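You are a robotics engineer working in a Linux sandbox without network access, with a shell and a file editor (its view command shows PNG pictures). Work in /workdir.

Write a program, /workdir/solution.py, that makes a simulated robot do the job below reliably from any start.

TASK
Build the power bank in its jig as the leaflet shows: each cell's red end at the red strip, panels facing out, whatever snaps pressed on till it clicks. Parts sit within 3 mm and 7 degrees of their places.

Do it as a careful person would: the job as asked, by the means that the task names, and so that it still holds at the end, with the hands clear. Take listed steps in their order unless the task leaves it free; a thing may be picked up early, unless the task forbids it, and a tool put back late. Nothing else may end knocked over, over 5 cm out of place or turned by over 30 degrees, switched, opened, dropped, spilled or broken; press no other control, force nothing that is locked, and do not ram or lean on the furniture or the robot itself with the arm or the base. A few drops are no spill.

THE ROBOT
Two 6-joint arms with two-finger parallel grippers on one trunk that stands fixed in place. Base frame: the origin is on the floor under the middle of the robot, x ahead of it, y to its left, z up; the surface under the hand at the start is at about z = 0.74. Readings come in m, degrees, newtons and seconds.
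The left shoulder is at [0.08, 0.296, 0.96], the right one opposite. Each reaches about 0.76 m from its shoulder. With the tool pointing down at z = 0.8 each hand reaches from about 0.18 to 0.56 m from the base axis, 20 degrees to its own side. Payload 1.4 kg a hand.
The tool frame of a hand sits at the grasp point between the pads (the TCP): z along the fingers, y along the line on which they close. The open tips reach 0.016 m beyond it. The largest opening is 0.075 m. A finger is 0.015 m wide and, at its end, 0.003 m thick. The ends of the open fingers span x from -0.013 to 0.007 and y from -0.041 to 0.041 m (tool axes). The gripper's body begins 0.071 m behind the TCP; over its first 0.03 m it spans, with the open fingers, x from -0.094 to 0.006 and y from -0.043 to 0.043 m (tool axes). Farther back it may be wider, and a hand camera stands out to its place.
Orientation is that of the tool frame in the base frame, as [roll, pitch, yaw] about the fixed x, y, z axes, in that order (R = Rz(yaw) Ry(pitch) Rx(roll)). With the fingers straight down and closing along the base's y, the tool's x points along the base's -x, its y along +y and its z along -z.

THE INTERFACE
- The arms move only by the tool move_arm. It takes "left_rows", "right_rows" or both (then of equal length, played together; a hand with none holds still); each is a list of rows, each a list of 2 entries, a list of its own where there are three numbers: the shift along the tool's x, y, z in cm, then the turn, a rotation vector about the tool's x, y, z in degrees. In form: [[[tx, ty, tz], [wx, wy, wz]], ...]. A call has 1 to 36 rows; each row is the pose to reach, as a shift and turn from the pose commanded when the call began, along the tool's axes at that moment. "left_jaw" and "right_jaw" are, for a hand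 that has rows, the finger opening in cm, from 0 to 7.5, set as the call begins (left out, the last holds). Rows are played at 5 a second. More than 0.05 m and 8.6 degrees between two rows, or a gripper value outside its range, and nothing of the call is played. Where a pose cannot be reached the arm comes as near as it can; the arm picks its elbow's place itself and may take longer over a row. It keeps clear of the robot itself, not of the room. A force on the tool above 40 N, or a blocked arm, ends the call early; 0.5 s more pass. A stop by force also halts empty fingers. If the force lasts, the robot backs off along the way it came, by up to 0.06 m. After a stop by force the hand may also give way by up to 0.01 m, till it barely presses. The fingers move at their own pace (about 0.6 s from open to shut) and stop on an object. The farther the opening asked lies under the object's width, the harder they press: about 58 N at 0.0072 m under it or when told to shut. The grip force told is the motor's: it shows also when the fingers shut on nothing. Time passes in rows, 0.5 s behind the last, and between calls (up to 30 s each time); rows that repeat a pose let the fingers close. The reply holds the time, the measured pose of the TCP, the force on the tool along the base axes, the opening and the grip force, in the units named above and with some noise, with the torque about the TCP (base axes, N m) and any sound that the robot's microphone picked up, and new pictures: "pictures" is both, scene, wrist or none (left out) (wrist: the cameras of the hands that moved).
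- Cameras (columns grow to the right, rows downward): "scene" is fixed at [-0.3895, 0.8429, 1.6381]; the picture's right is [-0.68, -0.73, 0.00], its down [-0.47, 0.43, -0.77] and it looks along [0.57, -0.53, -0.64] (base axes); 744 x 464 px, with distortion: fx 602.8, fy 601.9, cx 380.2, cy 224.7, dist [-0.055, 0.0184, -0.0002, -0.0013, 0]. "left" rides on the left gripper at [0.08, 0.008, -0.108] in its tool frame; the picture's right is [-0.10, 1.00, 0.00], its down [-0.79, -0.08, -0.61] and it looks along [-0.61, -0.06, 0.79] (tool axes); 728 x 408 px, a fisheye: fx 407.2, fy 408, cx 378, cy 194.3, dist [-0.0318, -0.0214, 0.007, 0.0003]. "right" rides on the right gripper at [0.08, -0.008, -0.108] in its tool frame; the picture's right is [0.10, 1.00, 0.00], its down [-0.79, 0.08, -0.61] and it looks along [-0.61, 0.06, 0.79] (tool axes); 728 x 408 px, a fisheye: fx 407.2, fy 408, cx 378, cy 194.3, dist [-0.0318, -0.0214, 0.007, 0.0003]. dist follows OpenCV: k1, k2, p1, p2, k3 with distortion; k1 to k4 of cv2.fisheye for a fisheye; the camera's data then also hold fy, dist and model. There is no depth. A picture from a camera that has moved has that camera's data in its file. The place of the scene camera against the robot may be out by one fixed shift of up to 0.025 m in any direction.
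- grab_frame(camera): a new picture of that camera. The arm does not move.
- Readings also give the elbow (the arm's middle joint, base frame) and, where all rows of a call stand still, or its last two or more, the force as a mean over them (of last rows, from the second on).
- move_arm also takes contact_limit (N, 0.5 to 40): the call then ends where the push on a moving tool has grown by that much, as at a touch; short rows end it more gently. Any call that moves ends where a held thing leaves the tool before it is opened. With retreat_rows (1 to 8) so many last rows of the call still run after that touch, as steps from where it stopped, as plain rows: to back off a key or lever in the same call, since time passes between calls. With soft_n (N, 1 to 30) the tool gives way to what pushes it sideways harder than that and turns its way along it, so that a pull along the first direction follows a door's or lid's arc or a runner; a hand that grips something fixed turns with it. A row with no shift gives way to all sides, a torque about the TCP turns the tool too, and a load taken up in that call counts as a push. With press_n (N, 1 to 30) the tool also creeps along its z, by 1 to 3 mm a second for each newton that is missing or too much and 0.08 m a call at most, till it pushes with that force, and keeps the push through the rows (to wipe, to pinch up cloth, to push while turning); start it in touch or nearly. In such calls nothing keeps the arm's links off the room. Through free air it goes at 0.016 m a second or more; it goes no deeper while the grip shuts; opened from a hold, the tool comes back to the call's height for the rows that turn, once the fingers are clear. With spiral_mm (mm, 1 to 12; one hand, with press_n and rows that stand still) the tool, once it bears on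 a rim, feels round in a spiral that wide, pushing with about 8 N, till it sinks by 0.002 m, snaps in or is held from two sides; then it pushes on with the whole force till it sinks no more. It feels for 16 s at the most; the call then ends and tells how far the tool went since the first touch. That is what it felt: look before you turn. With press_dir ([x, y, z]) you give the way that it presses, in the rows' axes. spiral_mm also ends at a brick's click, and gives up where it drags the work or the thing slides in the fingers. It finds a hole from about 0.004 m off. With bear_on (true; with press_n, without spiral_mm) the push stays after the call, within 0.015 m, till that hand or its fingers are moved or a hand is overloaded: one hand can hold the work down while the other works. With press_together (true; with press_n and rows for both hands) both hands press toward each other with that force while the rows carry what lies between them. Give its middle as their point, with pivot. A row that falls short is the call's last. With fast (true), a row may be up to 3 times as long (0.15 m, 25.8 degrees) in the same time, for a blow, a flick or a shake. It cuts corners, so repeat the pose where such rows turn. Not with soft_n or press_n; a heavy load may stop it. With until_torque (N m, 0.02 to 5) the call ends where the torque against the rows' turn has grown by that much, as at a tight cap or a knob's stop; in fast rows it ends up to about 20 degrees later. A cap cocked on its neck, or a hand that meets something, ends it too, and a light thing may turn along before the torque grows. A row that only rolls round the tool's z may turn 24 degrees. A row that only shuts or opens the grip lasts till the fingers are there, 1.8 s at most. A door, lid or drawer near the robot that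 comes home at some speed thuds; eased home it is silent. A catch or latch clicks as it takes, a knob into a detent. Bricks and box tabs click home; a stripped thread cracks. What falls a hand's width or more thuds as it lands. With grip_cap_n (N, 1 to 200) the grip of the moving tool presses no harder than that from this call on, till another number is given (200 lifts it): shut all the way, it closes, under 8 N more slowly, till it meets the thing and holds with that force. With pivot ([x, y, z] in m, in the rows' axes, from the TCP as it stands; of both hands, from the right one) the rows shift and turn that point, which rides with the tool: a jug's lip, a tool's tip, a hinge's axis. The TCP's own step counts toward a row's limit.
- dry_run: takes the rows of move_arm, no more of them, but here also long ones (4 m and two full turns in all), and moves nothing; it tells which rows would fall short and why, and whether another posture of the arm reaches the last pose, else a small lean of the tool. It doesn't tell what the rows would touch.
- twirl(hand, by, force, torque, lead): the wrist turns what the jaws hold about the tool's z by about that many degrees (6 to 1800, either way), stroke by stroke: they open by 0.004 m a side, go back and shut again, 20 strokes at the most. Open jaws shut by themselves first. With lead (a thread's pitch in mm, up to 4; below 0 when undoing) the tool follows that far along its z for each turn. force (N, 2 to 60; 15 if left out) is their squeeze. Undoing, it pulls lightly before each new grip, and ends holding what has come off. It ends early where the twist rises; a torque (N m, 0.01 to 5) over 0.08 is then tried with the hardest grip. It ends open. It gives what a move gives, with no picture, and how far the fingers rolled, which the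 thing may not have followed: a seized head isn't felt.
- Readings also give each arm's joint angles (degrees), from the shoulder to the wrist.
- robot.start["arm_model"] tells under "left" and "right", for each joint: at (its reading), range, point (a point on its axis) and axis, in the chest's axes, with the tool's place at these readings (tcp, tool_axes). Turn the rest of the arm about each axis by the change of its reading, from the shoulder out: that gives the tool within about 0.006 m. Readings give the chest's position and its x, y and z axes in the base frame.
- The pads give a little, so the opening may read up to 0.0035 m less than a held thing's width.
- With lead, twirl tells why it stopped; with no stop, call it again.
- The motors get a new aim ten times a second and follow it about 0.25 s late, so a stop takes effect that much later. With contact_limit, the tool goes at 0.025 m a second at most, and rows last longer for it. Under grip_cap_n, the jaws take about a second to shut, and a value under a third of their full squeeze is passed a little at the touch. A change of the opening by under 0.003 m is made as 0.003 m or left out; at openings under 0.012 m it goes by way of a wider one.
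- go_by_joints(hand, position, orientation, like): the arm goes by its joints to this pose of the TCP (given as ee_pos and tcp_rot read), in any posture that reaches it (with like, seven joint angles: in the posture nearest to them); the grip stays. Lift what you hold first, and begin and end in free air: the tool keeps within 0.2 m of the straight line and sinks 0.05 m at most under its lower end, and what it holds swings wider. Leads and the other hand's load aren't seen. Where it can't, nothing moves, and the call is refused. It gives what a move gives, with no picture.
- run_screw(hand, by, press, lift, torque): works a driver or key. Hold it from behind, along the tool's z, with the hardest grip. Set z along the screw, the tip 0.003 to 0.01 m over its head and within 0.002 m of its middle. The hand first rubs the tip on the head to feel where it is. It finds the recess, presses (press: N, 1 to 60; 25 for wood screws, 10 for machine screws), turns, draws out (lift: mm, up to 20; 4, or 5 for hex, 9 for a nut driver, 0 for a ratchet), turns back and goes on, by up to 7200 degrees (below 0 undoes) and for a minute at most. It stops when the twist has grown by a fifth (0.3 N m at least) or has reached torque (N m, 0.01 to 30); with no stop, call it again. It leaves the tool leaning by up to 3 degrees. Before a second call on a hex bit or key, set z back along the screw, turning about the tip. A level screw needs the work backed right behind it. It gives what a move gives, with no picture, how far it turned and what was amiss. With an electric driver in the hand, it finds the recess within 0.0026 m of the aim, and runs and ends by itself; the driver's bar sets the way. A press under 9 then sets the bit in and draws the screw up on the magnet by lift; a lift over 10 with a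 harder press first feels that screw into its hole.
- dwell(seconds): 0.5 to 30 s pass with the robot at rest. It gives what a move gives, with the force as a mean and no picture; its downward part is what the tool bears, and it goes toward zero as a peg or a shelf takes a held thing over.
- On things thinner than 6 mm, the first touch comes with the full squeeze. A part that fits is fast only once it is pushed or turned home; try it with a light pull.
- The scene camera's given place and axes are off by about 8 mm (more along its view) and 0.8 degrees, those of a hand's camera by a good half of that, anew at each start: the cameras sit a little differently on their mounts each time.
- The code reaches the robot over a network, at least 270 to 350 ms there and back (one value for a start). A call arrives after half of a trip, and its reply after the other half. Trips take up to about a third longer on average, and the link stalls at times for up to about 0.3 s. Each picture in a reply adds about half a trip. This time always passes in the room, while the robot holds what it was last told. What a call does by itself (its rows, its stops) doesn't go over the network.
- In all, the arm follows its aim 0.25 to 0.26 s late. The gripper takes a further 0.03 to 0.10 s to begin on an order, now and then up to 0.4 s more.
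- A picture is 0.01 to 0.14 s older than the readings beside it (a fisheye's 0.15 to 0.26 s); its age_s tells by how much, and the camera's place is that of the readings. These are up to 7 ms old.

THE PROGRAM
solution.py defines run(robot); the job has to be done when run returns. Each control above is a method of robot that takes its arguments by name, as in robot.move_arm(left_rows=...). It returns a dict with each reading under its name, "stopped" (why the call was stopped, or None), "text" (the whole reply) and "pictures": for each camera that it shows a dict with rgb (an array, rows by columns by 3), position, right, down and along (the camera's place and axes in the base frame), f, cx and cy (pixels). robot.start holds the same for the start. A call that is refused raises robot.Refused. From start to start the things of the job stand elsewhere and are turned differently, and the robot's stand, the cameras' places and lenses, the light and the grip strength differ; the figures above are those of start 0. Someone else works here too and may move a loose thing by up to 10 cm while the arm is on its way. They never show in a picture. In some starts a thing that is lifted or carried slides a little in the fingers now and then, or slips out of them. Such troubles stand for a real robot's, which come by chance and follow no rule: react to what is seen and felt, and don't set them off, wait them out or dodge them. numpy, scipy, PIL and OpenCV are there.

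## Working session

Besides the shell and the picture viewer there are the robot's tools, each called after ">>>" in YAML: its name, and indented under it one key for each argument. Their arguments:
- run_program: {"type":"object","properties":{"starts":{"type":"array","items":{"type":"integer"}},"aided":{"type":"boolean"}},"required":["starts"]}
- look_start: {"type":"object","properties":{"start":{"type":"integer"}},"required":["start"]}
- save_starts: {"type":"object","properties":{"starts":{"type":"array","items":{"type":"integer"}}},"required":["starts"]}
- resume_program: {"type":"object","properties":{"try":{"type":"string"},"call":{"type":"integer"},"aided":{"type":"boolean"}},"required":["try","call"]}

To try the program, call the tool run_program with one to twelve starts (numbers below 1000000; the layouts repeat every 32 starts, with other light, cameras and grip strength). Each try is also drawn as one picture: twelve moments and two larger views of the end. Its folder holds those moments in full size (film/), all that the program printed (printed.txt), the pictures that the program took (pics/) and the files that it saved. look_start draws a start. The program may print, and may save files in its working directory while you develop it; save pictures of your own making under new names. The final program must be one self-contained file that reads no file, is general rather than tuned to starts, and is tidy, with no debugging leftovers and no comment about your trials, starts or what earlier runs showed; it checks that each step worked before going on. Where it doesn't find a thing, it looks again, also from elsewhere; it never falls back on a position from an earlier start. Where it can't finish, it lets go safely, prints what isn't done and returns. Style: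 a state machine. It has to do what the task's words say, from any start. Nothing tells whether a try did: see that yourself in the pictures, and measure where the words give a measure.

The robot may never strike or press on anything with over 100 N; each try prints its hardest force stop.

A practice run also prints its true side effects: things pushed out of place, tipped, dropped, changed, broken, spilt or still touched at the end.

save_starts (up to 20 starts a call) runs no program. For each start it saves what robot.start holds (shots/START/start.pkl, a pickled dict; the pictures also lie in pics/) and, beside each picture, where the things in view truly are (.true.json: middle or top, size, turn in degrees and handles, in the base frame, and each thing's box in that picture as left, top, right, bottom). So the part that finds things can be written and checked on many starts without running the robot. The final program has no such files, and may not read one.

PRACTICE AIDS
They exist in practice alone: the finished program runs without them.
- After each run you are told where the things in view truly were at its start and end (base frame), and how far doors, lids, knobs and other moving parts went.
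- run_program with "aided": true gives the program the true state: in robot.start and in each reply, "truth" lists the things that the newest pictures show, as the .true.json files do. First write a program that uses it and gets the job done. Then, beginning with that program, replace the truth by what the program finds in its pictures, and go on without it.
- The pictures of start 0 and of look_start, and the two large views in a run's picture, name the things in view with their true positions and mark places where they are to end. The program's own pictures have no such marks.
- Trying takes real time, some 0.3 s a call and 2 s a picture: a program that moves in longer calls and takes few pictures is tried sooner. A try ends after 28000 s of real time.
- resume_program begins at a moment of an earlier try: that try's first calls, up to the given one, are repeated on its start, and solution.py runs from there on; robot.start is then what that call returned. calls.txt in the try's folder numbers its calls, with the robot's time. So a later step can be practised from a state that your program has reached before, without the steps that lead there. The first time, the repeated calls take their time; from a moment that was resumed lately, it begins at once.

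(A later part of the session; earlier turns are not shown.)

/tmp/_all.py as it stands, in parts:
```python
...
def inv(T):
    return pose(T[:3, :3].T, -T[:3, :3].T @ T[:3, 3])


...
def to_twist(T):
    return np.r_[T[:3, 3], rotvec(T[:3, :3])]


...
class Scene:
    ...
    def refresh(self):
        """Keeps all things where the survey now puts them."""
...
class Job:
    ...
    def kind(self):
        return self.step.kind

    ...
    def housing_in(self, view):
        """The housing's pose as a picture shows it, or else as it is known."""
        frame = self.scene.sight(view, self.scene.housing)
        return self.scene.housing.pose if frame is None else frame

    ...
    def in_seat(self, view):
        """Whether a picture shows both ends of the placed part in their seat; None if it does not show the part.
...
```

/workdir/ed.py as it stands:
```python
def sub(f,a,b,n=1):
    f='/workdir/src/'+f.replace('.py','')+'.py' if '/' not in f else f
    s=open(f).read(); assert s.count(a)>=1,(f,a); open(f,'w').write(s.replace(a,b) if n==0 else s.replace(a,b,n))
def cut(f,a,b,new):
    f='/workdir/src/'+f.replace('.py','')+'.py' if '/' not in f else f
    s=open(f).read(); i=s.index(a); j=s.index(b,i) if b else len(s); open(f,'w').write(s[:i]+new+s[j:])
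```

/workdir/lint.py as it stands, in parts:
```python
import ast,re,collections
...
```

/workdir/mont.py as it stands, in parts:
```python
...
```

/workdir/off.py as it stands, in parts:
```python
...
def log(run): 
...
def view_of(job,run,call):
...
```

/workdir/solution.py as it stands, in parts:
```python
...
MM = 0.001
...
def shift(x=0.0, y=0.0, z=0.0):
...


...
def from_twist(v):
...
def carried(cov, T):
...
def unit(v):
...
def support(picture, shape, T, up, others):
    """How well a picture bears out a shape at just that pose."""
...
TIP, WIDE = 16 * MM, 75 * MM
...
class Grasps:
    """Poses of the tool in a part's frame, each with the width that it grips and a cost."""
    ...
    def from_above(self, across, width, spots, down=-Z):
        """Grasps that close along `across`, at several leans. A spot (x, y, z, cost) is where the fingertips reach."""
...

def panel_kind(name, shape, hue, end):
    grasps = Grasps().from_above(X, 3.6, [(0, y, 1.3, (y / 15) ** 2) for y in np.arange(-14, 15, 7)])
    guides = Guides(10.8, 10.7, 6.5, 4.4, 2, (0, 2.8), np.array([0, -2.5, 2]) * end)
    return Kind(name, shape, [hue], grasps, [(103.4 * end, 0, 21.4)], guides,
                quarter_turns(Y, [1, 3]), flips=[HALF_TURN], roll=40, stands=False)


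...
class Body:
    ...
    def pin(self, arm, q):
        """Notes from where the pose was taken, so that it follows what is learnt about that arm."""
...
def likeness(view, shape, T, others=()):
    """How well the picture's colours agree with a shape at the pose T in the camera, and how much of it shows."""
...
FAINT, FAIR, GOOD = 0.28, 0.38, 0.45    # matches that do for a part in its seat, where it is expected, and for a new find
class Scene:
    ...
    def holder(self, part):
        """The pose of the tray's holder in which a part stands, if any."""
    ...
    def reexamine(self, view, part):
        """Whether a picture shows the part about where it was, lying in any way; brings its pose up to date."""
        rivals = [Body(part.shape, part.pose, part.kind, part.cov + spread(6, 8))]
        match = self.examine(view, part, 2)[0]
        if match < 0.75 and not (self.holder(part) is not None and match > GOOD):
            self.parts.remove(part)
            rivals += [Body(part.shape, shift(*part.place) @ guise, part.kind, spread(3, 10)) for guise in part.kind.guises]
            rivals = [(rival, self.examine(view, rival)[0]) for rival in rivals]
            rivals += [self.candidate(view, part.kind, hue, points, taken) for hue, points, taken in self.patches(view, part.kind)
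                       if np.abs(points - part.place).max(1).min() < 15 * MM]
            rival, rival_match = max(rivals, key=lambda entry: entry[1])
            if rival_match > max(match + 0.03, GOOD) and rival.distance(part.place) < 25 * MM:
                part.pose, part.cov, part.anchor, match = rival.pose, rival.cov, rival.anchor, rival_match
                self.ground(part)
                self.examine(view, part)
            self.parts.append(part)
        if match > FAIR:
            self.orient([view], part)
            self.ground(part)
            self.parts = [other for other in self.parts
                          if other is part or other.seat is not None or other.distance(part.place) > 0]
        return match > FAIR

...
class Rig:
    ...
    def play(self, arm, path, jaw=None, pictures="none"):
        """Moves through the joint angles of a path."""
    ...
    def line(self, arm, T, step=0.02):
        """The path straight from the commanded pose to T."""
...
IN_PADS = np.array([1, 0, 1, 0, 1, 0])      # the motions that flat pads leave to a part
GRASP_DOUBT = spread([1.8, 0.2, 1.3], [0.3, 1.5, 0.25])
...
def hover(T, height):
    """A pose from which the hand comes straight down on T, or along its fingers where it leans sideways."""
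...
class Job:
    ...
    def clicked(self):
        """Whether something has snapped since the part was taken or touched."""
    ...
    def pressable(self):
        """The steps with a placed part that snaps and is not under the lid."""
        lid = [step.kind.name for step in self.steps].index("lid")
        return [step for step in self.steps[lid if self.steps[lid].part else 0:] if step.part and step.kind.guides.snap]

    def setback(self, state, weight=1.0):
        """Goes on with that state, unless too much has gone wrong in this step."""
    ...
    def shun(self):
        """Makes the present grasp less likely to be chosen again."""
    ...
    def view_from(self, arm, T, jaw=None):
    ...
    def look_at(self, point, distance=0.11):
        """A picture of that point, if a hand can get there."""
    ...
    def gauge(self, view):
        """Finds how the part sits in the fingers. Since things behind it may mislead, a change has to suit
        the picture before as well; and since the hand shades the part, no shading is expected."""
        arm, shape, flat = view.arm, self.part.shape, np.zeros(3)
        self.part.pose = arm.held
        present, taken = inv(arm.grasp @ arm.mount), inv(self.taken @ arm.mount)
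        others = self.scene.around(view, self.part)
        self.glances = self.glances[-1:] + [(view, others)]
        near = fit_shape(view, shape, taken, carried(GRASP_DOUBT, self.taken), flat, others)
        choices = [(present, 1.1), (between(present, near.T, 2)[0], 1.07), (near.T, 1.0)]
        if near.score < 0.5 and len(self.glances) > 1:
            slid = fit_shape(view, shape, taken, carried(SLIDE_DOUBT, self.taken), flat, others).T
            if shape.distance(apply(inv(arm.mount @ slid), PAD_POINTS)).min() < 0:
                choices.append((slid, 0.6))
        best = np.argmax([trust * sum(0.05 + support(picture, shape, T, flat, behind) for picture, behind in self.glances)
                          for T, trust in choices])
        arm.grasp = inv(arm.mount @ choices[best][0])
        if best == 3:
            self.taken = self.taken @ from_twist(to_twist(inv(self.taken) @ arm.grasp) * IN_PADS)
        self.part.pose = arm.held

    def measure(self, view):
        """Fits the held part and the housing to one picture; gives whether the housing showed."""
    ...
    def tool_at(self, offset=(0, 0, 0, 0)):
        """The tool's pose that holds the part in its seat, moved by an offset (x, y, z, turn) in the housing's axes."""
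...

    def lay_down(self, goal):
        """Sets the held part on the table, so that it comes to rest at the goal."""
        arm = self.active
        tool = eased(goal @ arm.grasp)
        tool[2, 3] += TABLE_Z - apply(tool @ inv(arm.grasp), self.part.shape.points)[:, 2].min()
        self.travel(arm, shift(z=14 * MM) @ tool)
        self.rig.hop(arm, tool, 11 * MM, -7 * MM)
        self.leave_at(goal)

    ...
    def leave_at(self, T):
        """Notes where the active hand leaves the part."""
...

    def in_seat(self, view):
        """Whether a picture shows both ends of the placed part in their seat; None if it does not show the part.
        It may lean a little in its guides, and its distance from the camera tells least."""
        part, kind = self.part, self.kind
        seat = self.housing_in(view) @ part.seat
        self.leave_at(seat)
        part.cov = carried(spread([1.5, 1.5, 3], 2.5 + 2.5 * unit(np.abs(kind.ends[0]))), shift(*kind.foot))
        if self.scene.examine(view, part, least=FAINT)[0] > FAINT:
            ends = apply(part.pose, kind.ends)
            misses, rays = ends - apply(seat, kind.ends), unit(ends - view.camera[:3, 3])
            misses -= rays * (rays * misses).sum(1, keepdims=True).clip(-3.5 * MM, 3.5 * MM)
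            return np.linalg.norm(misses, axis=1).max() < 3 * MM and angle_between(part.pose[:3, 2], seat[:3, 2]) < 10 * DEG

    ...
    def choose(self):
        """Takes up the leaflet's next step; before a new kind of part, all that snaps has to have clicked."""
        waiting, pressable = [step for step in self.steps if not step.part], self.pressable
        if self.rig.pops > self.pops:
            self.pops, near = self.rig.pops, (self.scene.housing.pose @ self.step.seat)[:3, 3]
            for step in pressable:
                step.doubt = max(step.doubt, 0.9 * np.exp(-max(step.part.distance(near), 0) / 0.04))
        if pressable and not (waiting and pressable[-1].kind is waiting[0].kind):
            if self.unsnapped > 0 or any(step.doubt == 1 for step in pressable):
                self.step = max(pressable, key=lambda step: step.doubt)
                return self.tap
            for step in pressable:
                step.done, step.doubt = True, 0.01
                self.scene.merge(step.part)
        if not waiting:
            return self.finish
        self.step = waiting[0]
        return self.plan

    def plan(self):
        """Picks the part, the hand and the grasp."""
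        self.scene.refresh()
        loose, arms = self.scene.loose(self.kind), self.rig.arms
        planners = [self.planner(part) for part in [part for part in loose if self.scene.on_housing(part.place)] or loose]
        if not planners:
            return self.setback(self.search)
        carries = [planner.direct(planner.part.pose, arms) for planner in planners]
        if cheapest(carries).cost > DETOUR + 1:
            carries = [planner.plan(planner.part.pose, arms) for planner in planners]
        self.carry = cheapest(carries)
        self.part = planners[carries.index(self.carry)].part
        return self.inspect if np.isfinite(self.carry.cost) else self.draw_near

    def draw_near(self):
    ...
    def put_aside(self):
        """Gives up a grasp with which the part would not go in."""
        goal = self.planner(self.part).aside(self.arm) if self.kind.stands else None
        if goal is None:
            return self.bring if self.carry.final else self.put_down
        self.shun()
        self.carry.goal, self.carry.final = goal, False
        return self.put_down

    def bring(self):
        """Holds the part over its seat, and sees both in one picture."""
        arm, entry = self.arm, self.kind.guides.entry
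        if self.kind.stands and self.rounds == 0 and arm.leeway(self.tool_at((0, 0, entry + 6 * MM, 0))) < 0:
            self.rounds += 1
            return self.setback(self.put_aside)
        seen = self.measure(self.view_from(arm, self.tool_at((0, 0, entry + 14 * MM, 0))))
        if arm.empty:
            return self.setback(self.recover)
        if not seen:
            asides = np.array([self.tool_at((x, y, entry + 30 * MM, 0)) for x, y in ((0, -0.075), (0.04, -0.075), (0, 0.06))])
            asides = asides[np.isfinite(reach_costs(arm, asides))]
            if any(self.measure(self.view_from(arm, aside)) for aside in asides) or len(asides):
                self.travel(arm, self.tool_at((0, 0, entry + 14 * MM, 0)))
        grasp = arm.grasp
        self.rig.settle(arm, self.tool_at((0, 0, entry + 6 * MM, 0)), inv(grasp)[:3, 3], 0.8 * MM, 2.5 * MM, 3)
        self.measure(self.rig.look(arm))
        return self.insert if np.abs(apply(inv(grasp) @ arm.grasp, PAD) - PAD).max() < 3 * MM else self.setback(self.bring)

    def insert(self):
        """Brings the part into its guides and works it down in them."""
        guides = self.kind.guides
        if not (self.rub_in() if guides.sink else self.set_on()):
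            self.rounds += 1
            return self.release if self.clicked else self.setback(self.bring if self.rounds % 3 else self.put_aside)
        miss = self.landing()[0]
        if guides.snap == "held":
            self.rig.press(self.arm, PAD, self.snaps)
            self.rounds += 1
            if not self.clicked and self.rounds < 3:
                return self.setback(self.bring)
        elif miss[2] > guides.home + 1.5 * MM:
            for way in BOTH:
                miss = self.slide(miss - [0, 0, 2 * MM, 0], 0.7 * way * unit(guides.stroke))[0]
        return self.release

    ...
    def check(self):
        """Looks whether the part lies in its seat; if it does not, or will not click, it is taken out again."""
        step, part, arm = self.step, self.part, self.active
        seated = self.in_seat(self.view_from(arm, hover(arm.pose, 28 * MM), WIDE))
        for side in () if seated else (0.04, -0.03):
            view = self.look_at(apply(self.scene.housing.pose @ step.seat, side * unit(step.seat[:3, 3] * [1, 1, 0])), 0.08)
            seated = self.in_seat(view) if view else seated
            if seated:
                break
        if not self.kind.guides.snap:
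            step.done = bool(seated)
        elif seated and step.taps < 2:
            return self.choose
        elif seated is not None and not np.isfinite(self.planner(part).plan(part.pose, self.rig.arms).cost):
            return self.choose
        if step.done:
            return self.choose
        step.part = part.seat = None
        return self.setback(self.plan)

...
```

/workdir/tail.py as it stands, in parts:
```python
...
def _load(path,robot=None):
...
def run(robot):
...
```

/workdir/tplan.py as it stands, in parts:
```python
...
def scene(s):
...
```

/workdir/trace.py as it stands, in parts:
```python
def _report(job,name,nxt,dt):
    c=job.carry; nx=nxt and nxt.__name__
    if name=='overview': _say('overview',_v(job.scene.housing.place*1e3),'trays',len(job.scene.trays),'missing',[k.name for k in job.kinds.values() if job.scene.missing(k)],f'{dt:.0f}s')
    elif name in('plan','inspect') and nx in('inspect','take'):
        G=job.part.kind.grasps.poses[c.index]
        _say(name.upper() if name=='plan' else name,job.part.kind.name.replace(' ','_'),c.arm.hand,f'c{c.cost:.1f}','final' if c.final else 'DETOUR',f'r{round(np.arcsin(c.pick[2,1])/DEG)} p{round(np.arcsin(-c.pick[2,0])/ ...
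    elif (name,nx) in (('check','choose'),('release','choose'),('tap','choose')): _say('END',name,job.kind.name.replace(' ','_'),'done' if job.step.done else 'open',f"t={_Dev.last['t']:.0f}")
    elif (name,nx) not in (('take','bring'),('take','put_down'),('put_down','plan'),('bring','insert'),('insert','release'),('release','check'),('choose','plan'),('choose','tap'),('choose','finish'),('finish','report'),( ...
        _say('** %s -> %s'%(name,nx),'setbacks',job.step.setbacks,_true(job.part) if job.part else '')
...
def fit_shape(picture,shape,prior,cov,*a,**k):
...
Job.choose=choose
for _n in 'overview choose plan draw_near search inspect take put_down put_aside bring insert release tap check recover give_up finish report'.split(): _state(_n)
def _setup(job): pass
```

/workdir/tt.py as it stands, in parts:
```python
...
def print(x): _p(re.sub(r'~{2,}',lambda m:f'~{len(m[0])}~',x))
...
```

View /workdir/v/a.png

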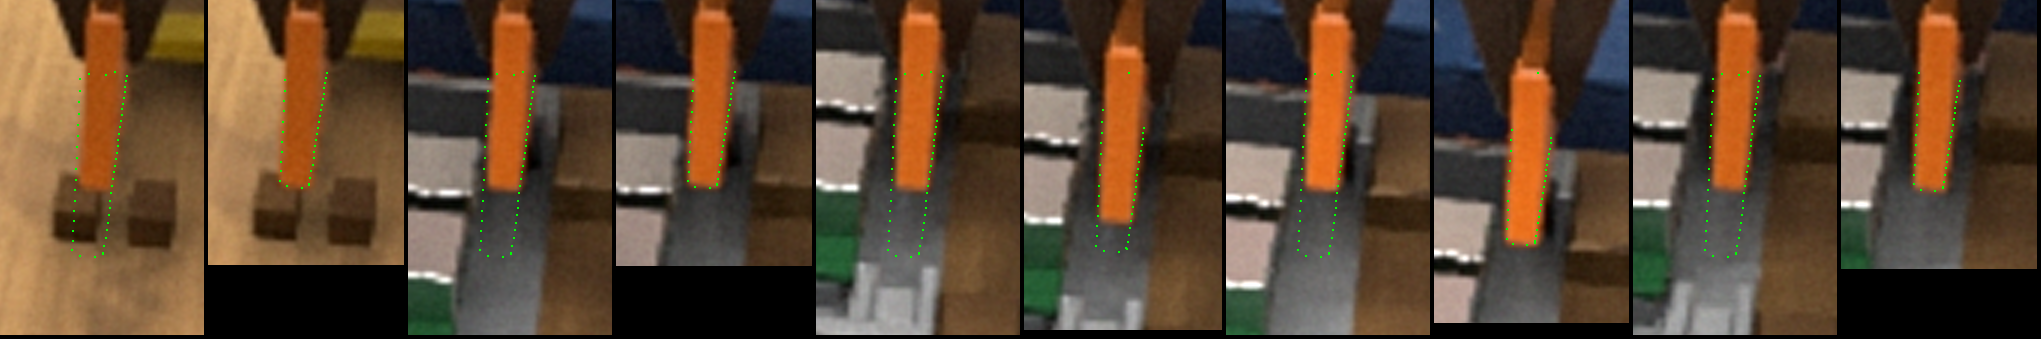

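```bash
cd /workdir && cat src/j_plan.py; grep -c 'put_aside -> bring' runs/03[4-8]_*/trace.txt | grep -v ':0'
```

```text
# ---------------------------------------------------------------- choosing a hand and a grasp

def hand_surface():
    """Points on the shut hand in the tool's axes, and the way each moves along y as the hand opens."""
    points, sides = [], []
    for z in np.array([16, 13, 10, 6, 2, -4, -11, -18, -25, -33, -43, -53, -66]) * MM:
        back = np.interp(-z, np.r_[-FINGER_BACK[:, 2], 0.07], np.r_[FINGER_BACK[:, 0], -0.06])
        thickness = np.interp(-z, np.r_[-TIP, -FINGER_OUTER[:, 2]], np.r_[2.6 * MM, FINGER_OUTER[:, 1]])
        for x in np.linspace(back, 6.8 * MM, 4):
            points += [(x, side * y, z) for side in BOTH for y in (0, thickness)]
            sides += [-1, -1, 1, 1]
    body = [(x, y, z) for x in np.linspace(-94, 6, 5) for y in np.linspace(-46, 46, 5) for z in (-71, -101)]
    camera = [(80 + x, y, -108 + z) for x in (-18, 18) for y in (-26, 0, 26) for z in (-25, 8)]
    return np.vstack([points, np.array(body + camera) * MM]), np.r_[sides, np.zeros(len(body + camera))]


HAND_POINTS, HAND_SIDES = hand_surface()
HAND_CORNERS = HAND_POINTS[ConvexHull(HAND_POINTS[:, ::2]).vertices]
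PLATE = np.array([0.169, 0.856]) + np.outer(HAND_SIDES == 0, [0.014, 0.011])    # how far ahead or how high each point has to be
ROOMY = 8 * MM
LEAST_LEEWAY = 2.5 * DEG
DETOUR = 3.0


def hand_points(T, opening):
    """The hand's surface for one pose or an array of them."""
    local = HAND_POINTS + np.multiply.outer(opening, np.outer(HAND_SIDES / 2, Y))
    return local @ np.swapaxes(T[..., :3, :3], -1, -2) + T[..., None, :3, 3]


def clearance(points, bodies):
    """For each set of points, how near it comes to the table or to any of the bodies, up to ROOMY."""
    gaps = np.minimum(points[..., 2].min(1) - TABLE_Z, ROOMY)
    first, last = points.min((0, 1), initial=np.inf), points.max((0, 1), initial=-np.inf)
    for body in bodies:
        corners = apply(body.pose, body.shape.corners)
        low, high = corners.min(0) - ROOMY, corners.max(0) + ROOMY
        if (last > low).all() and (first < high).all():
            sets, near = np.nonzero(((points > low) & (points < high)).all(2))
            np.minimum.at(gaps, sets, body.distance(points[sets, near]))
    return gaps


def off_plate(points):
    """The shift that takes the hand's points clear of the plate on which the arms stand."""
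    depth = (PLATE - points[..., ::2]).clip(0)
    ahead = depth[..., 0] < depth[..., 1]
    return (depth[..., 0] * ahead).max(-1)[..., None] * X + (depth[..., 1] * ~ahead).max(-1)[..., None] * Z


def off_shoulder(arm, T):
    """The shift that takes wrist and camera clear of the nearer shoulder, for one pose or an array of them."""
    shifts = 0
    for point, radius in (-LINKS[5][1], 0.155), (arm.mount[:3, 3], 0.12):
        place = T[..., :3, 3] + T[..., :3, :3] @ point + shifts
        out = (place - arm.base[0, 3] * X - abs(arm.base[1, 3]) * np.sign(place) * Y) * [1, 1, 0]
        shifts = shifts + out * (radius / np.linalg.norm(out, axis=-1, keepdims=True) - 1).clip(0)
    return shifts


def reach_costs(arm, T):
    """The cost of tool poses for their nearness to the joints' limits."""
    room = arm.leeway(T)
    usable = (room > LEAST_LEEWAY) & ~off_shoulder(arm, T).any(-1)
    return np.where(usable, 1.5 * np.maximum(0, 1 - room / (12 * DEG)) ** 2, np.inf)


def blind(arm, T, point):
    """For each tool pose, whether the plate hides the surroundings of a point from the camera."""
    (edge, top), eye = PLATE[0], T[..., :3, 3] + T[..., :3, :3] @ arm.mount[:3, 3]
    share = (top - point[2]) / np.maximum(eye[..., 2] - point[2], top - point[2])
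    return (eye[..., 0] < edge + 0.01) & (share * eye[..., 0] + (1 - share) * (point[0] - 0.03) < edge)


def crowding(arm, T, openings, bodies, least, costs=0.0):
    """The cost of each pose of the hand for its nearness to the joints' limits and to other things."""
    costs = costs + reach_costs(arm, T)
    usable = np.flatnonzero(np.isfinite(costs))
    points = hand_points(T[usable], openings[usable])
    gaps = np.where(off_plate(points).any(1), -np.inf, clearance(points, bodies))
    costs[usable] += np.where(gaps > least, (np.maximum(0, least + 4 * MM - gaps) / (3 * MM)) ** 2, np.inf)
    return costs


def rolled(T, angle):
    """Tool poses leant sideways about their pads."""
    pads, axes = T[:, :3, 3] + T[:, :3, :3] @ PAD, unit(np.cross(T[:, :3, 1], Z))
    R, leant = Rotation.from_rotvec(axes * angle).as_matrix(), T.copy()
    leant[:, :3, :3] = R @ T[:, :3, :3]
    leant[:, :3, 3] = pads - leant[:, :3, :3] @ PAD
    return leant


def pick_costs(arm, kind, T, bodies, wanted):
    """For each wanted grasp of a part lying at T: the least cost, and the tool's pose and opening that give it."""
    grasps, part = kind.grasps, Body(kind.shape, T)
    costs, poses, openings = np.full(len(wanted), np.inf), grasps.poses.copy(), grasps.widths.copy()
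    for roll in sorted(np.arange(-kind.roll, kind.roll + 1, 5), key=abs):
        for (play, price), stance in product(((kind.play, 0), (0.6 * kind.play, 0.4), (4 * MM, 1.5)), kind.stances(T)):
            straight, price = stance @ grasps.poses, price + (roll / 18) ** 2
            chosen = np.flatnonzero(wanted & (straight[:, 2, 2] < -0.55) & (costs > price))
            tool, opening = rolled(straight[chosen], roll * DEG), np.minimum(grasps.widths[chosen] + play, WIDE)
            cost = crowding(arm, tool, opening, [*bodies, part], 0.3 * MM, price)
            cost += reach_costs(arm, shift(z=25 * MM) @ tool)
            better = cost < costs[chosen]
            costs[chosen[better]], poses[chosen[better]] = cost[better], tool[better]
            openings[chosen[better]] = opening[better]
    return costs + grasps.costs + blind(arm, shift(z=50 * MM) @ poses, part.place), poses, openings


def put_costs(arm, grasps, widths, goal, bodies, drop):
    """For each grasp, the cost of bringing the part to the goal and letting it go a little above it."""
    tool = shift(z=drop) @ goal @ grasps
    lean = np.arccos(-tool[:, 2, 2].clip(-1, 1)) / DEG
    steep = np.where(lean < 57, (lean / 47) ** 2 + (np.maximum(lean - 31, 0) / 9) ** 2, np.inf)
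    return crowding(arm, tool, widths + 1 * MM, bodies, -0.6 * MM, steep) + reach_costs(arm, shift(z=25 * MM) @ tool)


def eased(T):
    """Tool poses, turned back about their pads where they lean a little more than the table allows."""
    pitch = np.arctan2(-T[..., 2, 0], -T[..., 2, 2]).ravel()
    back = np.clip(pitch - pitch.clip(-32 * DEG, 38 * DEG), -22 * DEG, 22 * DEG)
    turns = np.tile(np.eye(4), (len(back), 1, 1))
    turns[:, :3, :3] = Rotation.from_rotvec(np.outer(back, Y)).as_matrix()
    return T @ shift(*PAD) @ turns.reshape(T.shape) @ shift(*-PAD)


def table_costs(arm, T):
    """A rough cost of tool poses that take a part from the bare table."""
    lowest = (T[..., 2, :3] @ HAND_CORNERS.T).min(-1) + T[..., 2, 3]
    nearest = (T[..., 0, :3] @ HAND_CORNERS.T).min(-1) + T[..., 0, 3]
    usable = (lowest > TABLE_Z + 0.5 * MM) & (nearest > 0.21) & (T[..., 2, 2] < -0.55) & (abs(T[..., 2, 1]) < 0.1)
    return np.where(usable, reach_costs(arm, T), np.inf)


class Carry:
    """One pick and put: by which arm, with which grasp, and where the part is to go."""

    def __init__(self, cost=np.inf, arm=None, index=0, pick=None, opening=0.0, goal=None, final=True):
        self.cost, self.arm, self.index, self.pick, self.opening = cost, arm, index, pick, opening
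        self.goal, self.final = goal, final


def cheapest(carries):
    return min(carries, key=lambda carry: carry.cost, default=Carry())


class Planner:
    """Finds the easiest way to bring a part to its seat, by way of the table where one grasp won't do."""

    def __init__(self, scene, part, seat):
        self.scene, self.part, self.kind, self.arms = scene, part, part.kind, scene.survey.arms
        self.bodies = scene.bodies(part) + [scene.leaflet] * bool(scene.leaflet)
        self.goals = [scene.housing.pose @ seat @ twin for twin in self.kind.twins]
        self.seating = {arm: self.costs_to(arm, self.goals, self.kind.guides.home) for arm in self.arms}

    def costs_to(self, arm, goals, drop):
        grasps = self.kind.grasps
        return np.array([put_costs(arm, grasps.poses, grasps.widths, goal, self.bodies, drop) for goal in goals])

    def picks(self, arm, T, wanted):
        """As pick_costs, with a price on the grasps that are like one that has failed."""
        costs, poses, openings = pick_costs(arm, self.kind, T, self.bodies, wanted)
        grasps = self.kind.grasps.poses
        for index in [index for other, index in self.part.shunned if other is arm]:
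            costs += 2.5 * np.exp(-4 * ((grasps - grasps[index]) ** 2).sum((1, 2)))
        return costs, poses, openings

    def direct(self, T, arms):
        """The best carry from the pose T straight to the seat; a part that can be stood upright first has to be."""
        carries, tumbled = [], self.kind.stands and len(self.kind.rests) > 1 and T[2, 2] < 0.7
        for arm in () if tumbled else arms:
            picks, poses, openings = self.picks(arm, T, np.isfinite(self.seating[arm]).any(0))
            costs = self.seating[arm] + picks
            goal, index = np.unravel_index(costs.argmin(), costs.shape)
            carries.append(Carry(costs.min(), arm, index, poses[index], openings[index], self.goals[goal]))
        return cheapest(carries)

    def free_spots(self, count=8):
        """Places on the bare table, spread out and with as much room round them as there is."""
        spots = np.array([(x, y, TABLE_Z + 4 * MM) for x in np.arange(0.25, 0.56, 0.015) for y in np.arange(-0.5, 0.56, 0.015)])
        room = np.min([body.distance(spots) for body in self.bodies], 0) - norm(self.kind.shape.bounds[1, :2])
        merits, chosen = np.minimum(room, 0.05) - 0.03 * abs(spots[:, 1]) - 0.05 * abs(spots[:, 0] - 0.36), []
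        merits[room < 0] -= 0.02
        for _ in range(count):
            chosen.append(spots[merits.argmax()])
            merits[np.linalg.norm(spots - chosen[-1], axis=1) < 0.07] = -np.inf
        return chosen

    def stopovers(self, rests):
        """Poses in which the part could rest on the table."""
        kind, poses = self.kind, []
        for x, y, _ in self.free_spots():
            for rest, yaw in product(rests, np.arange(0, 360, 20) * DEG):
                T = pose(rot(Z * yaw), (x, y, TABLE_Z + kind.half_height(rest))) @ rest
                if min(body.distance(apply(T, kind.shape.points[::3])).min() for body in self.bodies) > 8 * MM:
                    poses.append(T)
        return np.array(poses)

    def onward(self, stops):
        """For each arm, the cost of each grasp at each stopover; and the least cost from each stopover to the seat."""
        grasps = self.kind.grasps
        take = {arm: table_costs(arm, stops[:, None] @ grasps.poses) + grasps.costs for arm in self.arms}
        worth = np.min([(take[arm] + self.seating[arm].min(0)).min(1) for arm in self.arms], 0) + DETOUR
        return take, np.where(stops[:, 2, 2] < 0.7, np.inf, worth)

    def detour(self, T, arms):
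        """The best carry to a place on the table from which the seat can be reached."""
        grasps, stops = self.kind.grasps, self.stopovers(self.kind.rests if self.kind.stands else ())
        if not len(stops):
            return Carry()
        puts, (take, worth) = eased(stops[:, None] @ grasps.poses), self.onward(stops)
        put = {arm: table_costs(arm, puts) for arm in self.arms}
        twice = np.min([(take[arm] + (put[arm] + worth[:, None]).min(0)).min(1) for arm in self.arms], 0) + DETOUR
        worth = np.minimum(worth, twice)[:, None]
        carries = []
        for arm in arms:
            picks, poses, openings = self.picks(arm, T, np.isfinite(put[arm] + worth).any(0))
            costs = put[arm] + worth + picks
            stop, index = np.unravel_index(np.argsort(costs, None)[:600], costs.shape)
            costs = crowding(arm, puts[stop, index], grasps.widths[index] + 8 * MM, self.bodies, 0, costs[stop, index])
            stop, index = stop[costs.argmin()], index[costs.argmin()]
            carries.append(Carry(costs.min(), arm, index, poses[index], openings[index], stops[stop], False))
        return cheapest(carries)

    def aside(self, arm):
        """A place on the table for the part as it is held, if there is one."""
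        stops = self.stopovers([pose(arm.held[:3, :3])])
        if len(stops):
            openings, worth = np.full(len(stops), arm.opening + 8 * MM), self.onward(stops)[1]
            costs = crowding(arm, eased(stops @ arm.grasp), openings, self.bodies, -4 * MM, worth.clip(0, 3 * DETOUR))
            if np.isfinite(costs.min()):
                return stops[costs.argmin()]

    def drag(self, way):
        """The shifts by which the part can be dragged that way over the table, step by step."""
        shifts = np.outer(np.arange(1, 8) * 12 * MM, way)
        points = apply(self.part.pose, self.kind.shape.points) + shifts[:, None]
        room = np.min([body.distance(points).min(1) for body in self.bodies], 0)
        return shifts[np.minimum.accumulate(room) > min(room[0] - MM, 12 * MM)]

    def plan(self, T, arms):
        carry = self.direct(T, arms)
        return carry if carry.cost < DETOUR + 1 else cheapest([carry, self.detour(T, arms)])


def vantage(scene, arms, point, distance=0.11):
    """An arm and a pose of its tool from which its camera looks at a point."""
    turns = list(product(range(-90, 91, 15), range(-20, 51, 10)))
    poses = np.array([pose(pointing(*angles), point) @ shift(0.3 * distance, 0, -distance) for angles in turns])
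    costs = np.array([(yaw / 90) ** 2 + ((pitch - 10) / 25) ** 2 for yaw, pitch in turns]) + 100 * (0.24 - poses[:, 0, 3]).clip(0)
    bodies = [scene.leaflet] * bool(scene.leaflet)
    costs = np.array([crowding(arm, poses, np.full(len(poses), WIDE), bodies, 4 * MM, costs) +
                      20 * blind(arm, poses, point) + 3 * max(0, -arm.side * point[1]) for arm in arms])
    arm, index = np.unravel_index(costs.argmin(), costs.shape)
    return (arms[arm], poses[index]) if np.isfinite(costs.min()) else (None, None)


def fingertips_on(arms, point, bodies, active, whim, rolls=(0,)):
    """An arm, a pose in which its shut fingertips touch a point, the place of the touch on the tool, and the cost.
    The pose is near the present one of the active arm, or chosen more at random the greater the whim."""
    poses = np.array([pose(pointing(*angles)) for angles in product(range(-120, 121, 10), range(0, 41, 5), rolls)])
    tips = np.array([HAND_POINTS[heights < heights.min() + 0.3 * MM].mean(0) for heights in poses[:, 2, :3] @ HAND_POINTS.T])
    poses[:, :3, 3] = point - np.einsum("nij,nj->ni", poses[:, :3, :3], tips)
    costs = np.array([crowding(arm, shift(z=3 * MM) @ poses, np.zeros(len(poses)), bodies, -2 * MM, 5 * (1 + poses[:, 2, 2])) +
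                      (0.1 * ((poses - arm.pose)[:, :3, :3] ** 2).sum((1, 2)) if arm is active else 0.8) * (whim == 0)
                      for arm in arms])
    costs += np.random.default_rng(whim).random(costs.shape) * (whim > 0)
    arm, index = np.unravel_index(costs.argmin(), costs.shape)
    return arms[arm], poses[index], tips[index], costs.min()
runs/034_start81/trace.txt:2
runs/034_start86/trace.txt:2
runs/038_start135/trace.txt:3
```

```bash
cd /workdir && cat > trev.py <<'E'
from off import *
import off,re,sys
from multiprocessing import Pool
def one(run):
    out=[]
    L,P=log(run)
    for f in sorted(glob.glob(f'/workdir/runs/{run}/st/*_check.pkl')):
        c=int(os.path.basename(f)[:4]); job=off._load(f)
        if job.kind.name!='port panel': continue
        nxt=min(int(os.path.basename(g)[:4]) for g in glob.glob(f'/workdir/runs/{run}/st/*.pkl') if int(os.path.basename(g)[:4])>c)
        for n in [k for k in P if c<k<=nxt]:
            view=view_of(job,run,n); s=f'{run[:3]}:{run[9:]:5s} {n}'
            for i in 8,9:
                job.step=job.steps[i]; job.part=job.step.part; job.active=view.arm
                seat=job.housing_in(view)@job.part.seat
                r=job.in_seat(view); d=to_twist(inv(seat)@job.part.pose)*U
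                s+=f' | {job.kind.name[:7]} {r} {V(d)}'
                job.scene.refresh()
            out.append(s)
    return out
if __name__=='__main__':
    runs=[os.path.basename(r) for p in sys.argv[1:] for r in sorted(glob.glob('/workdir/runs/'+p))]
    with Pool(2) as pool:
        for o in pool.imap(one,runs):
            for l in o: print(l)
E
OMP_NUM_THREADS=1 python3 trev.py '036_*' '038_*'; python3 show.py s=0.9 cols=3 038_start149:460,462,490; sed -n '/^def _true/,/^def /p' tail.py
```

```text
036:66    426 | circuit True -0.2 1.3 -1.7 1.5 -1.7 -0.7 | display True -0.3 0.0 0.7 -0.7 -1.1 1.6
036:67    444 | circuit True -1.2 0.4 -1.0 1.3 -0.7 -0.5 | display True -0.6 -0.4 1.1 0.8 -0.2 1.1
036:74    358 | circuit True 0.3 -0.9 0.4 0.5 -0.1 -0.0 | display True 0.2 -0.7 0.5 0.9 0.9 -0.2
036:81    402 | circuit True -0.9 0.1 -0.9 0.9 -0.7 -0.0 | display True 0.8 0.5 0.5 -0.9 -0.0 -0.5
036:88    388 | circuit True -1.0 0.1 -0.7 0.9 -2.1 -0.3 | display True -0.9 -0.3 0.5 0.8 -0.2 0.9
036:89    345 | circuit True -0.2 -0.0 -0.1 0.3 -1.2 0.2 | display True 0.2 0.5 0.8 -0.4 -0.1 -0.6
036:90    368 | circuit True -1.5 2.3 -1.9 0.9 -0.0 -0.1 | display True -0.9 0.4 0.3 0.8 0.6 -0.4
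036:91    424 | circuit True -1.1 -0.2 -0.6 0.7 -1.2 -0.3 | display True 1.0 0.7 0.6 -0.3 -0.2 0.9
036:92    410 | circuit True -1.1 0.1 -0.7 1.5 -1.0 -0.3 | display True -0.7 -0.5 0.7 0.8 0.9 -0.3
036:93    403 | circuit True -0.4 0.9 -1.7 2.0 -1.8 0.5 | display True -0.3 0.6 1.2 0.0 -0.3 -0.2
036:93    405 | circuit True -0.2 0.8 -0.7 1.1 -1.6 0.2 | display True -0.5 0.6 1.2 -1.0 -1.4 -1.0
036:94    405 | circuit True -0.8 1.0 -1.1 0.9 -0.8 -0.7 | display True -0.6 0.6 0.4 1.0 0.7 0.2
036:95    482 | circuit True -1.1 0.5 -0.9 0.9 -1.3 -0.8 | display True 0.8 0.4 0.4 -0.7 -0.1 -0.3
038:1003  362 | circuit True -1.1 0.1 -0.7 0.9 -1.3 -0.5 | display True -0.9 -0.6 0.4 0.7 0.8 -0.5
038:1007  388 | circuit True 0.3 -0.4 -0.3 0.8 -1.1 -0.6 | display True 0.3 -0.5 0.3 0.9 0.0 -1.0
038:128   382 | circuit True -0.8 0.4 -0.3 0.8 -2.2 -0.7 | display True 0.7 0.3 1.2 0.1 -0.1 -0.7
038:128   384 | circuit True -0.2 -0.1 0.8 0.4 -1.3 -1.5 | display True 0.4 0.2 0.9 -1.1 -0.4 -1.3
038:129   371 | circuit True -1.0 0.8 -0.3 1.1 -1.0 -0.3 | display True -0.6 -0.1 1.3 0.5 0.4 -0.2
038:132   461 | circuit True -1.1 -0.5 0.2 0.4 -1.5 -0.5 | display True -1.2 -0.2 -0.2 1.2 0.2 -0.7
038:133   355 | circuit True -0.8 0.0 0.6 0.5 -0.6 -0.5 | display True 0.7 -0.0 0.8 -0.6 0.2 -0.2
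038:134   392 | circuit True -1.4 1.8 -1.7 1.3 -1.2 -0.3 | display True 0.8 -0.2 0.5 -0.9 -0.1 -0.6
038:148   364 | circuit True -0.8 1.0 -1.2 0.7 -0.2 -0.6 | display True -0.6 0.1 -0.2 0.7 0.2 -0.5
038:149   460 | circuit False 3.0 -0.3 2.1 0.6 11.2 0.1 | display False 4.4 -0.3 3.9 1.0 12.6 -0.4
038:149   462 | circuit True 1.7 1.7 -1.1 2.0 5.2 -1.9 | display None -0.0 0.0 -0.0 0.0 0.0 0.0
038:150   466 | circuit True -1.2 1.0 -1.0 1.4 -1.4 -0.2 | display True -0.9 0.5 0.6 0.8 0.5 -0.6
038:151   405 | circuit True -0.9 -0.6 0.1 0.2 -1.5 -0.3 | display True 1.0 0.5 0.4 -0.9 -0.9 0.9
def _true(part):
    c=[t for t in _Dev.truth if t['name']==_TN[part.kind.name]]
    if not c: return ''
    t=min(c,key=lambda t:norm(part.place-t['centre']))
    return f"true {_v(np.array(t['centre'])*1e3,0)} y{t['yaw']:.0f} t{t['tilt']} (est {_v(part.place*1e3)})"
def _wrap(cls,name,after):
```

View /workdir/v/a.png

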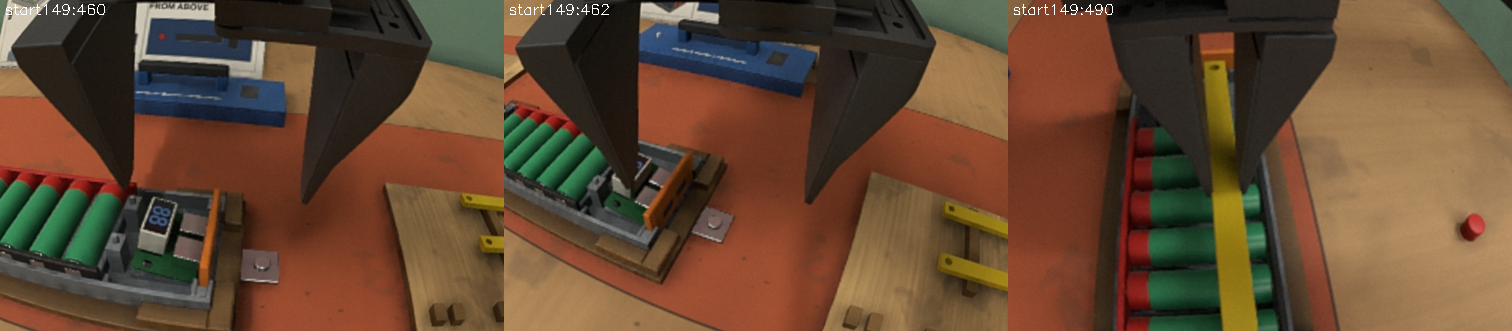

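```bash
cd /workdir && cat > e1.py <<'E'
from ed import *
sub('i_scene',"if match < 0.75 and not (self.holder(part) is not None and match > GOOD):","if match < 0.75 and not (self.holder(part) is not None and match > FAIR):")
sub('g_parts',"""def panel_kind(name, shape, hue, end):
    grasps = Grasps().from_above(X, 3.6, [(0, y, 1.3, (y / 15) ** 2) for y in np.arange(-14, 15, 7)])
""","""def panel_kind(name, shape, hue, end):
    \"\"\"At the port end the fingertips have to stay above the board's ports.\"\"\"
    grasps = Grasps().from_above(X, 3.6, [(0, y, 4.6 if end > 0 else 1.3, (y / 15) ** 2) for y in np.arange(-14, 15, 7)])
""")
sub('m_job',"""        arm.grasp = inv(arm.mount @ choices[best][0])
        if best == 3:
            self.taken = self.taken @ from_twist(to_twist(inv(self.taken) @ arm.grasp) * IN_PADS)
        self.part.pose = arm.held
""","""        self.hold_at(choices[best][0], best == 3)

    def regauge(self):
        \"\"\"Finds the part anew along its length, in case it was not gripped where it was meant to be.\"\"\"
        shape, flat, (view, others) = self.part.shape, np.zeros(3), self.glances[-1]
        taken, doubt = inv(self.taken @ self.arm.mount), carried(GRASP_DOUBT, self.taken)
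        fits = [fit_shape(view, shape, taken @ shift(*along * unit(self.kind.ends[0])), doubt, flat, others).T
                for along in np.arange(-21, 22, 3) * MM]
        merits = [sum((0.05 + support(picture, shape, T, flat, behind)) * (0.2 + likeness(picture, shape, T, behind)[0])
                      for picture, behind in self.glances) for T in fits]
        self.hold_at(fits[np.argmax(merits)], True)

    def hold_at(self, T, slid):
        \"\"\"Notes that the held part has the pose T in the camera; if it has slid there, later fits start from there.\"\"\"
        arm = self.arm
        arm.grasp = inv(arm.mount @ T)
        if slid:
            self.taken = self.taken @ from_twist(to_twist(inv(self.taken) @ arm.grasp) * IN_PADS)
        self.part.pose = arm.held
""")
sub('m_job',"""    def lay_down(self, goal):""","""    def snapped_on(self):
        \"\"\"Whether the held part has clicked. Since that may come late, it is first eased up, too little to lift the housing.\"\"\"
        if self.kind.guides.snap and not self.clicked:
            self.rig.play(self.arm, self.rig.line(self.arm, shift(z=5 * MM) @ self.arm.pose, 1.5 * MM))
        return self.clicked

    def lay_down(self, goal):""")
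sub('m_job',"return self.release if self.clicked else self.setback(self.bring if self.rounds % 3 else self.put_aside)",
 "return self.release if self.snapped_on() else self.setback(self.bring if self.rounds % 3 else self.put_aside)")
sub('m_job',"if not self.clicked and self.rounds < 3:","if self.rounds < 3 and not self.snapped_on():")
sub('m_job',"""        seen = self.measure(self.view_from(arm, self.tool_at((0, 0, entry + 14 * MM, 0))))
        if arm.empty:
            return self.setback(self.recover)
        if not seen:
""","""        view = self.view_from(arm, self.tool_at((0, 0, entry + 14 * MM, 0)))
        if arm.empty or self.clicked:
            return self.setback(self.recover if arm.empty else self.insert)
        if not self.measure(view):
""")
sub('m_job',"""        if goal is None:
            return self.bring if self.carry.final else self.put_down
        self.shun()
""","""        if goal is None:
            if self.glances and not self.kind.stands:
                self.regauge()
            return self.bring if self.carry.final else self.put_down
        self.shun()
""")
sub('m_job',"""        self.step = waiting[0]
        return self.plan

""","""        self.step = waiting[0]
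        return self.review if self.kind.name == "lid" else self.plan

    def review(self):
        \"\"\"Before the lid hides it, the display tells whether the board has stayed on its pins; if not, it is set in again.\"\"\"
        lid, board, display = self.step, self.named("circuit board"), self.named("display")
        for distance in 0.08, 0.1:
            view = self.look_at(display.part.place, distance)
            seated = view and self.in_seat(view, display.part)
            if seated or seated is None:
                return self.plan
        self.step, self.part = board, board.part
        self.leave_at(display.part.pose @ inv(display.part.seat) @ board.part.seat)
        board.done, board.part, self.part.seat = False, None, None
        return self.setback(self.plan)

""".replace("lid, board, display = self.step, ","board, display = "))
sub('m_job',"""        lid = [step.kind.name for step in self.steps].index("lid")
        return [step for step in self.steps[lid if self.steps[lid].part else 0:] if step.part and step.kind.guides.snap]
""","""        lid = self.named("lid")
        return [step for step in self.steps[self.steps.index(lid) if lid.part else 0:] if step.part and step.kind.guides.snap]

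    def named(self, name):
        return next(step for step in self.steps if step.kind.name == name)
""")
sub('m_job','''    def in_seat(self, view):
        """Whether a picture shows both ends of the placed part in their seat; None if it does not show the part.
        It may lean a little in its guides, and its distance from the camera tells least."""
        part, kind = self.part, self.kind
        seat = self.housing_in(view) @ part.seat
        self.leave_at(seat)
''','''    def in_seat(self, view, part):
        """Whether a picture shows both ends of a placed part in their seat; None if it does not show the part.
        It may lean a little in its guides, and its distance from the camera tells least."""
        kind, seat = part.kind, self.housing_in(view) @ part.seat
        part.pose = seat
        part.pin(view.arm, view.q)
''')
sub('m_job',"seated = self.in_seat(self.view_from(arm, hover(arm.pose, 28 * MM), WIDE))","seated = self.in_seat(self.view_from(arm, hover(arm.pose, 28 * MM), WIDE), part)")
sub('m_job',"seated = self.in_seat(view) if view else seated","seated = self.in_seat(view, part) if view else seated")
E
python3 e1.py; sed -i "s/for _n in 'overview choose plan/for _n in 'overview choose review plan/; s/('choose','plan'),/('choose','plan'),('choose','review'),/" trace.py; cat tail.py | sed -n 1,90p; cat build.py; python3 build.py final=1; python3 lint.py; cp final_037.py solution.py
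```

```text
# ================= development shim
import pickle as _pk, time as _time, os as _os, io as _io, sys as _sys
np.set_printoptions(precision=3, suppress=True, linewidth=170)
_U=np.r_[[1e3]*3,[1/DEG]*3]
_KNOWN=('ee_pos','tcp_rot','contact_force','ft_torque','width','gripper_force','joint angles','elbow','mean force','chest','joints allow','stops so far')
_TN={'lid':'power bank lid','bar':'yellow cell bar','cell':'green cell','red strip':'red contact strip','black strip':'black contact strip','port panel':'orange port panel','circuit board':'green circuit board','lamp panel':'white lamp panel','display':'charge display','button':'red lamp button'}
class _Dev:
    n=0; log=None; lines=[]; truth=[]; job=None; last=None
def _say(*a):
    _Dev.lines.append(f'[{_Dev.n}] '+' '.join(map(str,a)))
    with open('trace.txt','a') as f: f.write(_Dev.lines[-1]+'\n')
def _v(x,d=1): return ' '.join(f'{v:.{d}f}' for v in np.ravel(x))
class _Robot:
    def __init__(s,robot): s._r=robot; s.start=robot.start; s.Refused=robot.Refused; _Dev.log=[]
    def __getattr__(s,name):
        def f(**k):
            r=getattr(s._r,name)(**k); _Dev.n+=1; _Dev.last=r; r['wall']=_time.time()
            _Dev.log.append((name,k,{**r,'pictures':{c:{a:b for a,b in p.items() if a!='rgb'} for c,p in (r.get('pictures') or {}).items()}}))
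            if r.get('truth'): _Dev.truth=r['truth']
            x=[l for l in r['text'].split('\n') if not l.startswith('t:') and not any(w in l.split(':')[0] for w in _KNOWN) and 'picture' not in l and l.strip()]
            if x: _say('   !!',' / '.join(x)[:300])
            return r
        return f
class _P(_pk.Pickler):
    def persistent_id(s,o):
        if isinstance(o,_Robot): return ('robot',)
        if isinstance(o,Kind): return ('kind',o.name)
        if isinstance(o,type) and globals().get(o.__name__) is o and o.__module__==Job.__module__: return ('cls',o.__name__)
        if isinstance(o,View) and not any(o is g[0] for g in getattr(_Dev.job,'glances',[])): return ('none',)
    def reducer_override(s,o):
        if type(o).__module__==Job.__module__ and not isinstance(o,type) and not callable(o): return (_os.path.basename.__call__ and __import__('copyreg').__newobj__ and __import__('copyreg')._reconstructor,(type(o),object,None),o.__dict__)
        return NotImplemented
class _UP(_pk.Unpickler):
    def persistent_load(s,p):
        return s.robot if p[0]=='robot' else s.kinds[p[1]] if p[0]=='kind' else globals()[p[1]] if p[0]=='cls' else None
def _dump(job,state):
    _os.makedirs('st',exist_ok=True)
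    with open(f'st/{_Dev.n:04d}_{state}.pkl','wb') as f: _P(f).dump(job)
def _load(path,robot=None):
    u=_UP(open(path,'rb')); u.robot=robot; u.kinds=kinds_in_order(); return u.load()
def _true(part):
    c=[t for t in _Dev.truth if t['name']==_TN[part.kind.name]]
    if not c: return ''
    t=min(c,key=lambda t:norm(part.place-t['centre']))
    return f"true {_v(np.array(t['centre'])*1e3,0)} y{t['yaw']:.0f} t{t['tilt']} (est {_v(part.place*1e3)})"
def _wrap(cls,name,after):
    old=getattr(cls,name,None)
    if old is None: return
    def new(self,*a,**k):
        r=old(self,*a,**k); after(self,r,*a,**k); return r
    new.__name__=name; setattr(cls,name,new)
def _state(name):
    old=getattr(Job,name)
    def new(self):
        _dump(self,name); t=_time.process_time(); r=old(self); _report(self,name,r,_time.process_time()-t); return r
    new.__name__=name; setattr(Job,name,new)
#TRACE
def run(robot):
    rb=_Robot(robot)
    try:
        if _RESUME:
            job=_load(_RESUME,rb); _Dev.n=int(_os.path.basename(_RESUME)[:4]); state=getattr(job,_os.path.basename(_RESUME)[5:-4])
        else:
            job=Job(rb); state=job.overview
        _Dev.job=job; _setup(job); job.run(state)
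    finally:
        _pk.dump(_Dev.log,open('log.pkl','wb'))
import sys,glob
a=dict(x.split('=') for x in sys.argv[1:])
s=''.join(open(f).read() for f in sorted(glob.glob('/workdir/src/*.py')))
if 'final' not in a:
    r=a.get('resume'); r=r and glob.glob(f'/workdir/runs/{r}*.pkl')[0]
    s+=open('/workdir/tail.py').read().replace('#TRACE',f"_RESUME={r!r}; _STOP={a.get('stop',0)}\n"+open('/workdir/trace.py').read()+(open(a['extra']).read() if 'extra' in a else ''))
    if r: print(r)
open('/workdir/solution.py','w').write(s); compile(s,'solution.py','exec')
2660 lines; longest 130 ; over 130: 0
used once: []
['print("Not done: " + ", ".join(left) if left else "The power bank is built.")']
```

```bash
cd /workdir && ls runs/038_start149/st | sed -n '/05[45]/p'; ls runs/038_start135/st | sed -n '/046/p'; ls runs/038_start1007/st | sed -n '/04[24]/p'; sed -n '548,556p' runs/038_start149/calls.txt | cut -c1-100; python3 build.py resume=$(cd runs; ls 038_start149/st/055*_choose.pkl | head -1 | sed 's/.pkl//')
```

```text
0543_insert.pkl
0550_release.pkl
0553_choose.pkl
0553_inspect.pkl
0553_plan.pkl
0555_take.pkl
0469_bring.pkl
0469_put_aside.pkl
0042_insert.pkl
0421_bring.pkl
0428_insert.pkl
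0449_bring.pkl
548 1174.3 s move_arm
549 1176.4 s move_arm
550 1179.7 s move_arm
551 1180.7 s move_arm
552 1182.0 s move_arm
553 1183.9 s move_arm
554 1188.1 s move_arm
555 1189.2 s move_arm
556 1194.5 s move_arm
/workdir/runs/038_start149/st/0553_choose.pkl
```

>>> resume_program:
  try: "038_start149"
  call: 553
  aided: true

```text
start 149: the program ran to its end; ended at 3116 s after 553 calls; force stops 0; side effects: none; picture: runs/039_start149/film.png
truly, at the start (base frame, m): black contact strip middle [0.591, 0.406, 0.757], turned -91.0 degrees; red contact strip middle [0.637, 0.405, 0.757], turned -91.0 degrees; white lamp panel middle [0.459, -0.148, 0.76], turned -95.0 degrees; orange port panel middle [0.455, -0.197, 0.76], turned -95.0 degrees; green circuit board middle [0.449, -0.262, 0.761], turned -95.0 degrees; green cell middle [0.429, 0.483, 0.749], turned 56.0 degrees; green cell middle [0.279, 0.456, 0.749], turned 12.0 degrees; green cell middle [0.528, 0.439, 0.76], turned 103.0 degrees; green cell middle [0.417, 0.232, 0.749], turned 138.0 degrees; green cell middle [0.459, 0.292, 0.754], turned 85.0 degrees; green cell middle [0.5, 0.251, 0.749], turned 86.0 degrees; charge display middle [0.571, -0.092, 0.747], turned 61.0 degrees; yellow cell bar middle [0.524, -0.274, 0.758], turned -95.0 degrees; yellow cell bar middle [0.572, -0.278, 0.758], turned -95.0 degrees; power bank lid middle [0.739, 0.043, 0.762], turned -92.0 degrees; red lamp button middle [0.352, 0.125, 0.745], turned 81.0 degrees
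truly, at the end (base frame, m): black contact strip middle [0.487, 0.108, 0.758], turned -90.0 degrees; red contact strip middle [0.557, 0.109, 0.758], turned 90.0 degrees; white lamp panel middle [0.522, 0.194, 0.761], turned -90.0 degrees; orange port panel middle [0.522, -0.013, 0.761], turned -90.0 degrees; green circuit board middle [0.521, 0.007, 0.76], turned -90.0 degrees; green cell middle [0.522, 0.076, 0.758], turned 90.0 degrees; green cell middle [0.522, 0.053, 0.758], turned -90.0 degrees; green cell middle [0.522, 0.142, 0.758], turned -90.0 degrees; green cell middle [0.522, 0.098, 0.758], turned -90.0 degrees; green cell middle [0.522, 0.12, 0.758], turned -90.0 degrees; green cell middle [0.522, 0.164, 0.758], turned -90.0 degrees; charge display middle [0.521, 0.014, 0.768], turned 90.0 degrees; yellow cell bar middle [0.506, 0.109, 0.77], turned 91.0 degrees; yellow cell bar middle [0.538, 0.109, 0.77], turned -90.0 degrees; power bank lid middle [0.739, 0.043, 0.762], turned -92.0 degrees; cell board middle [0.57, 0.406, 0.747], turned -91.0 degrees
Not done: circuit board, lid, button
```

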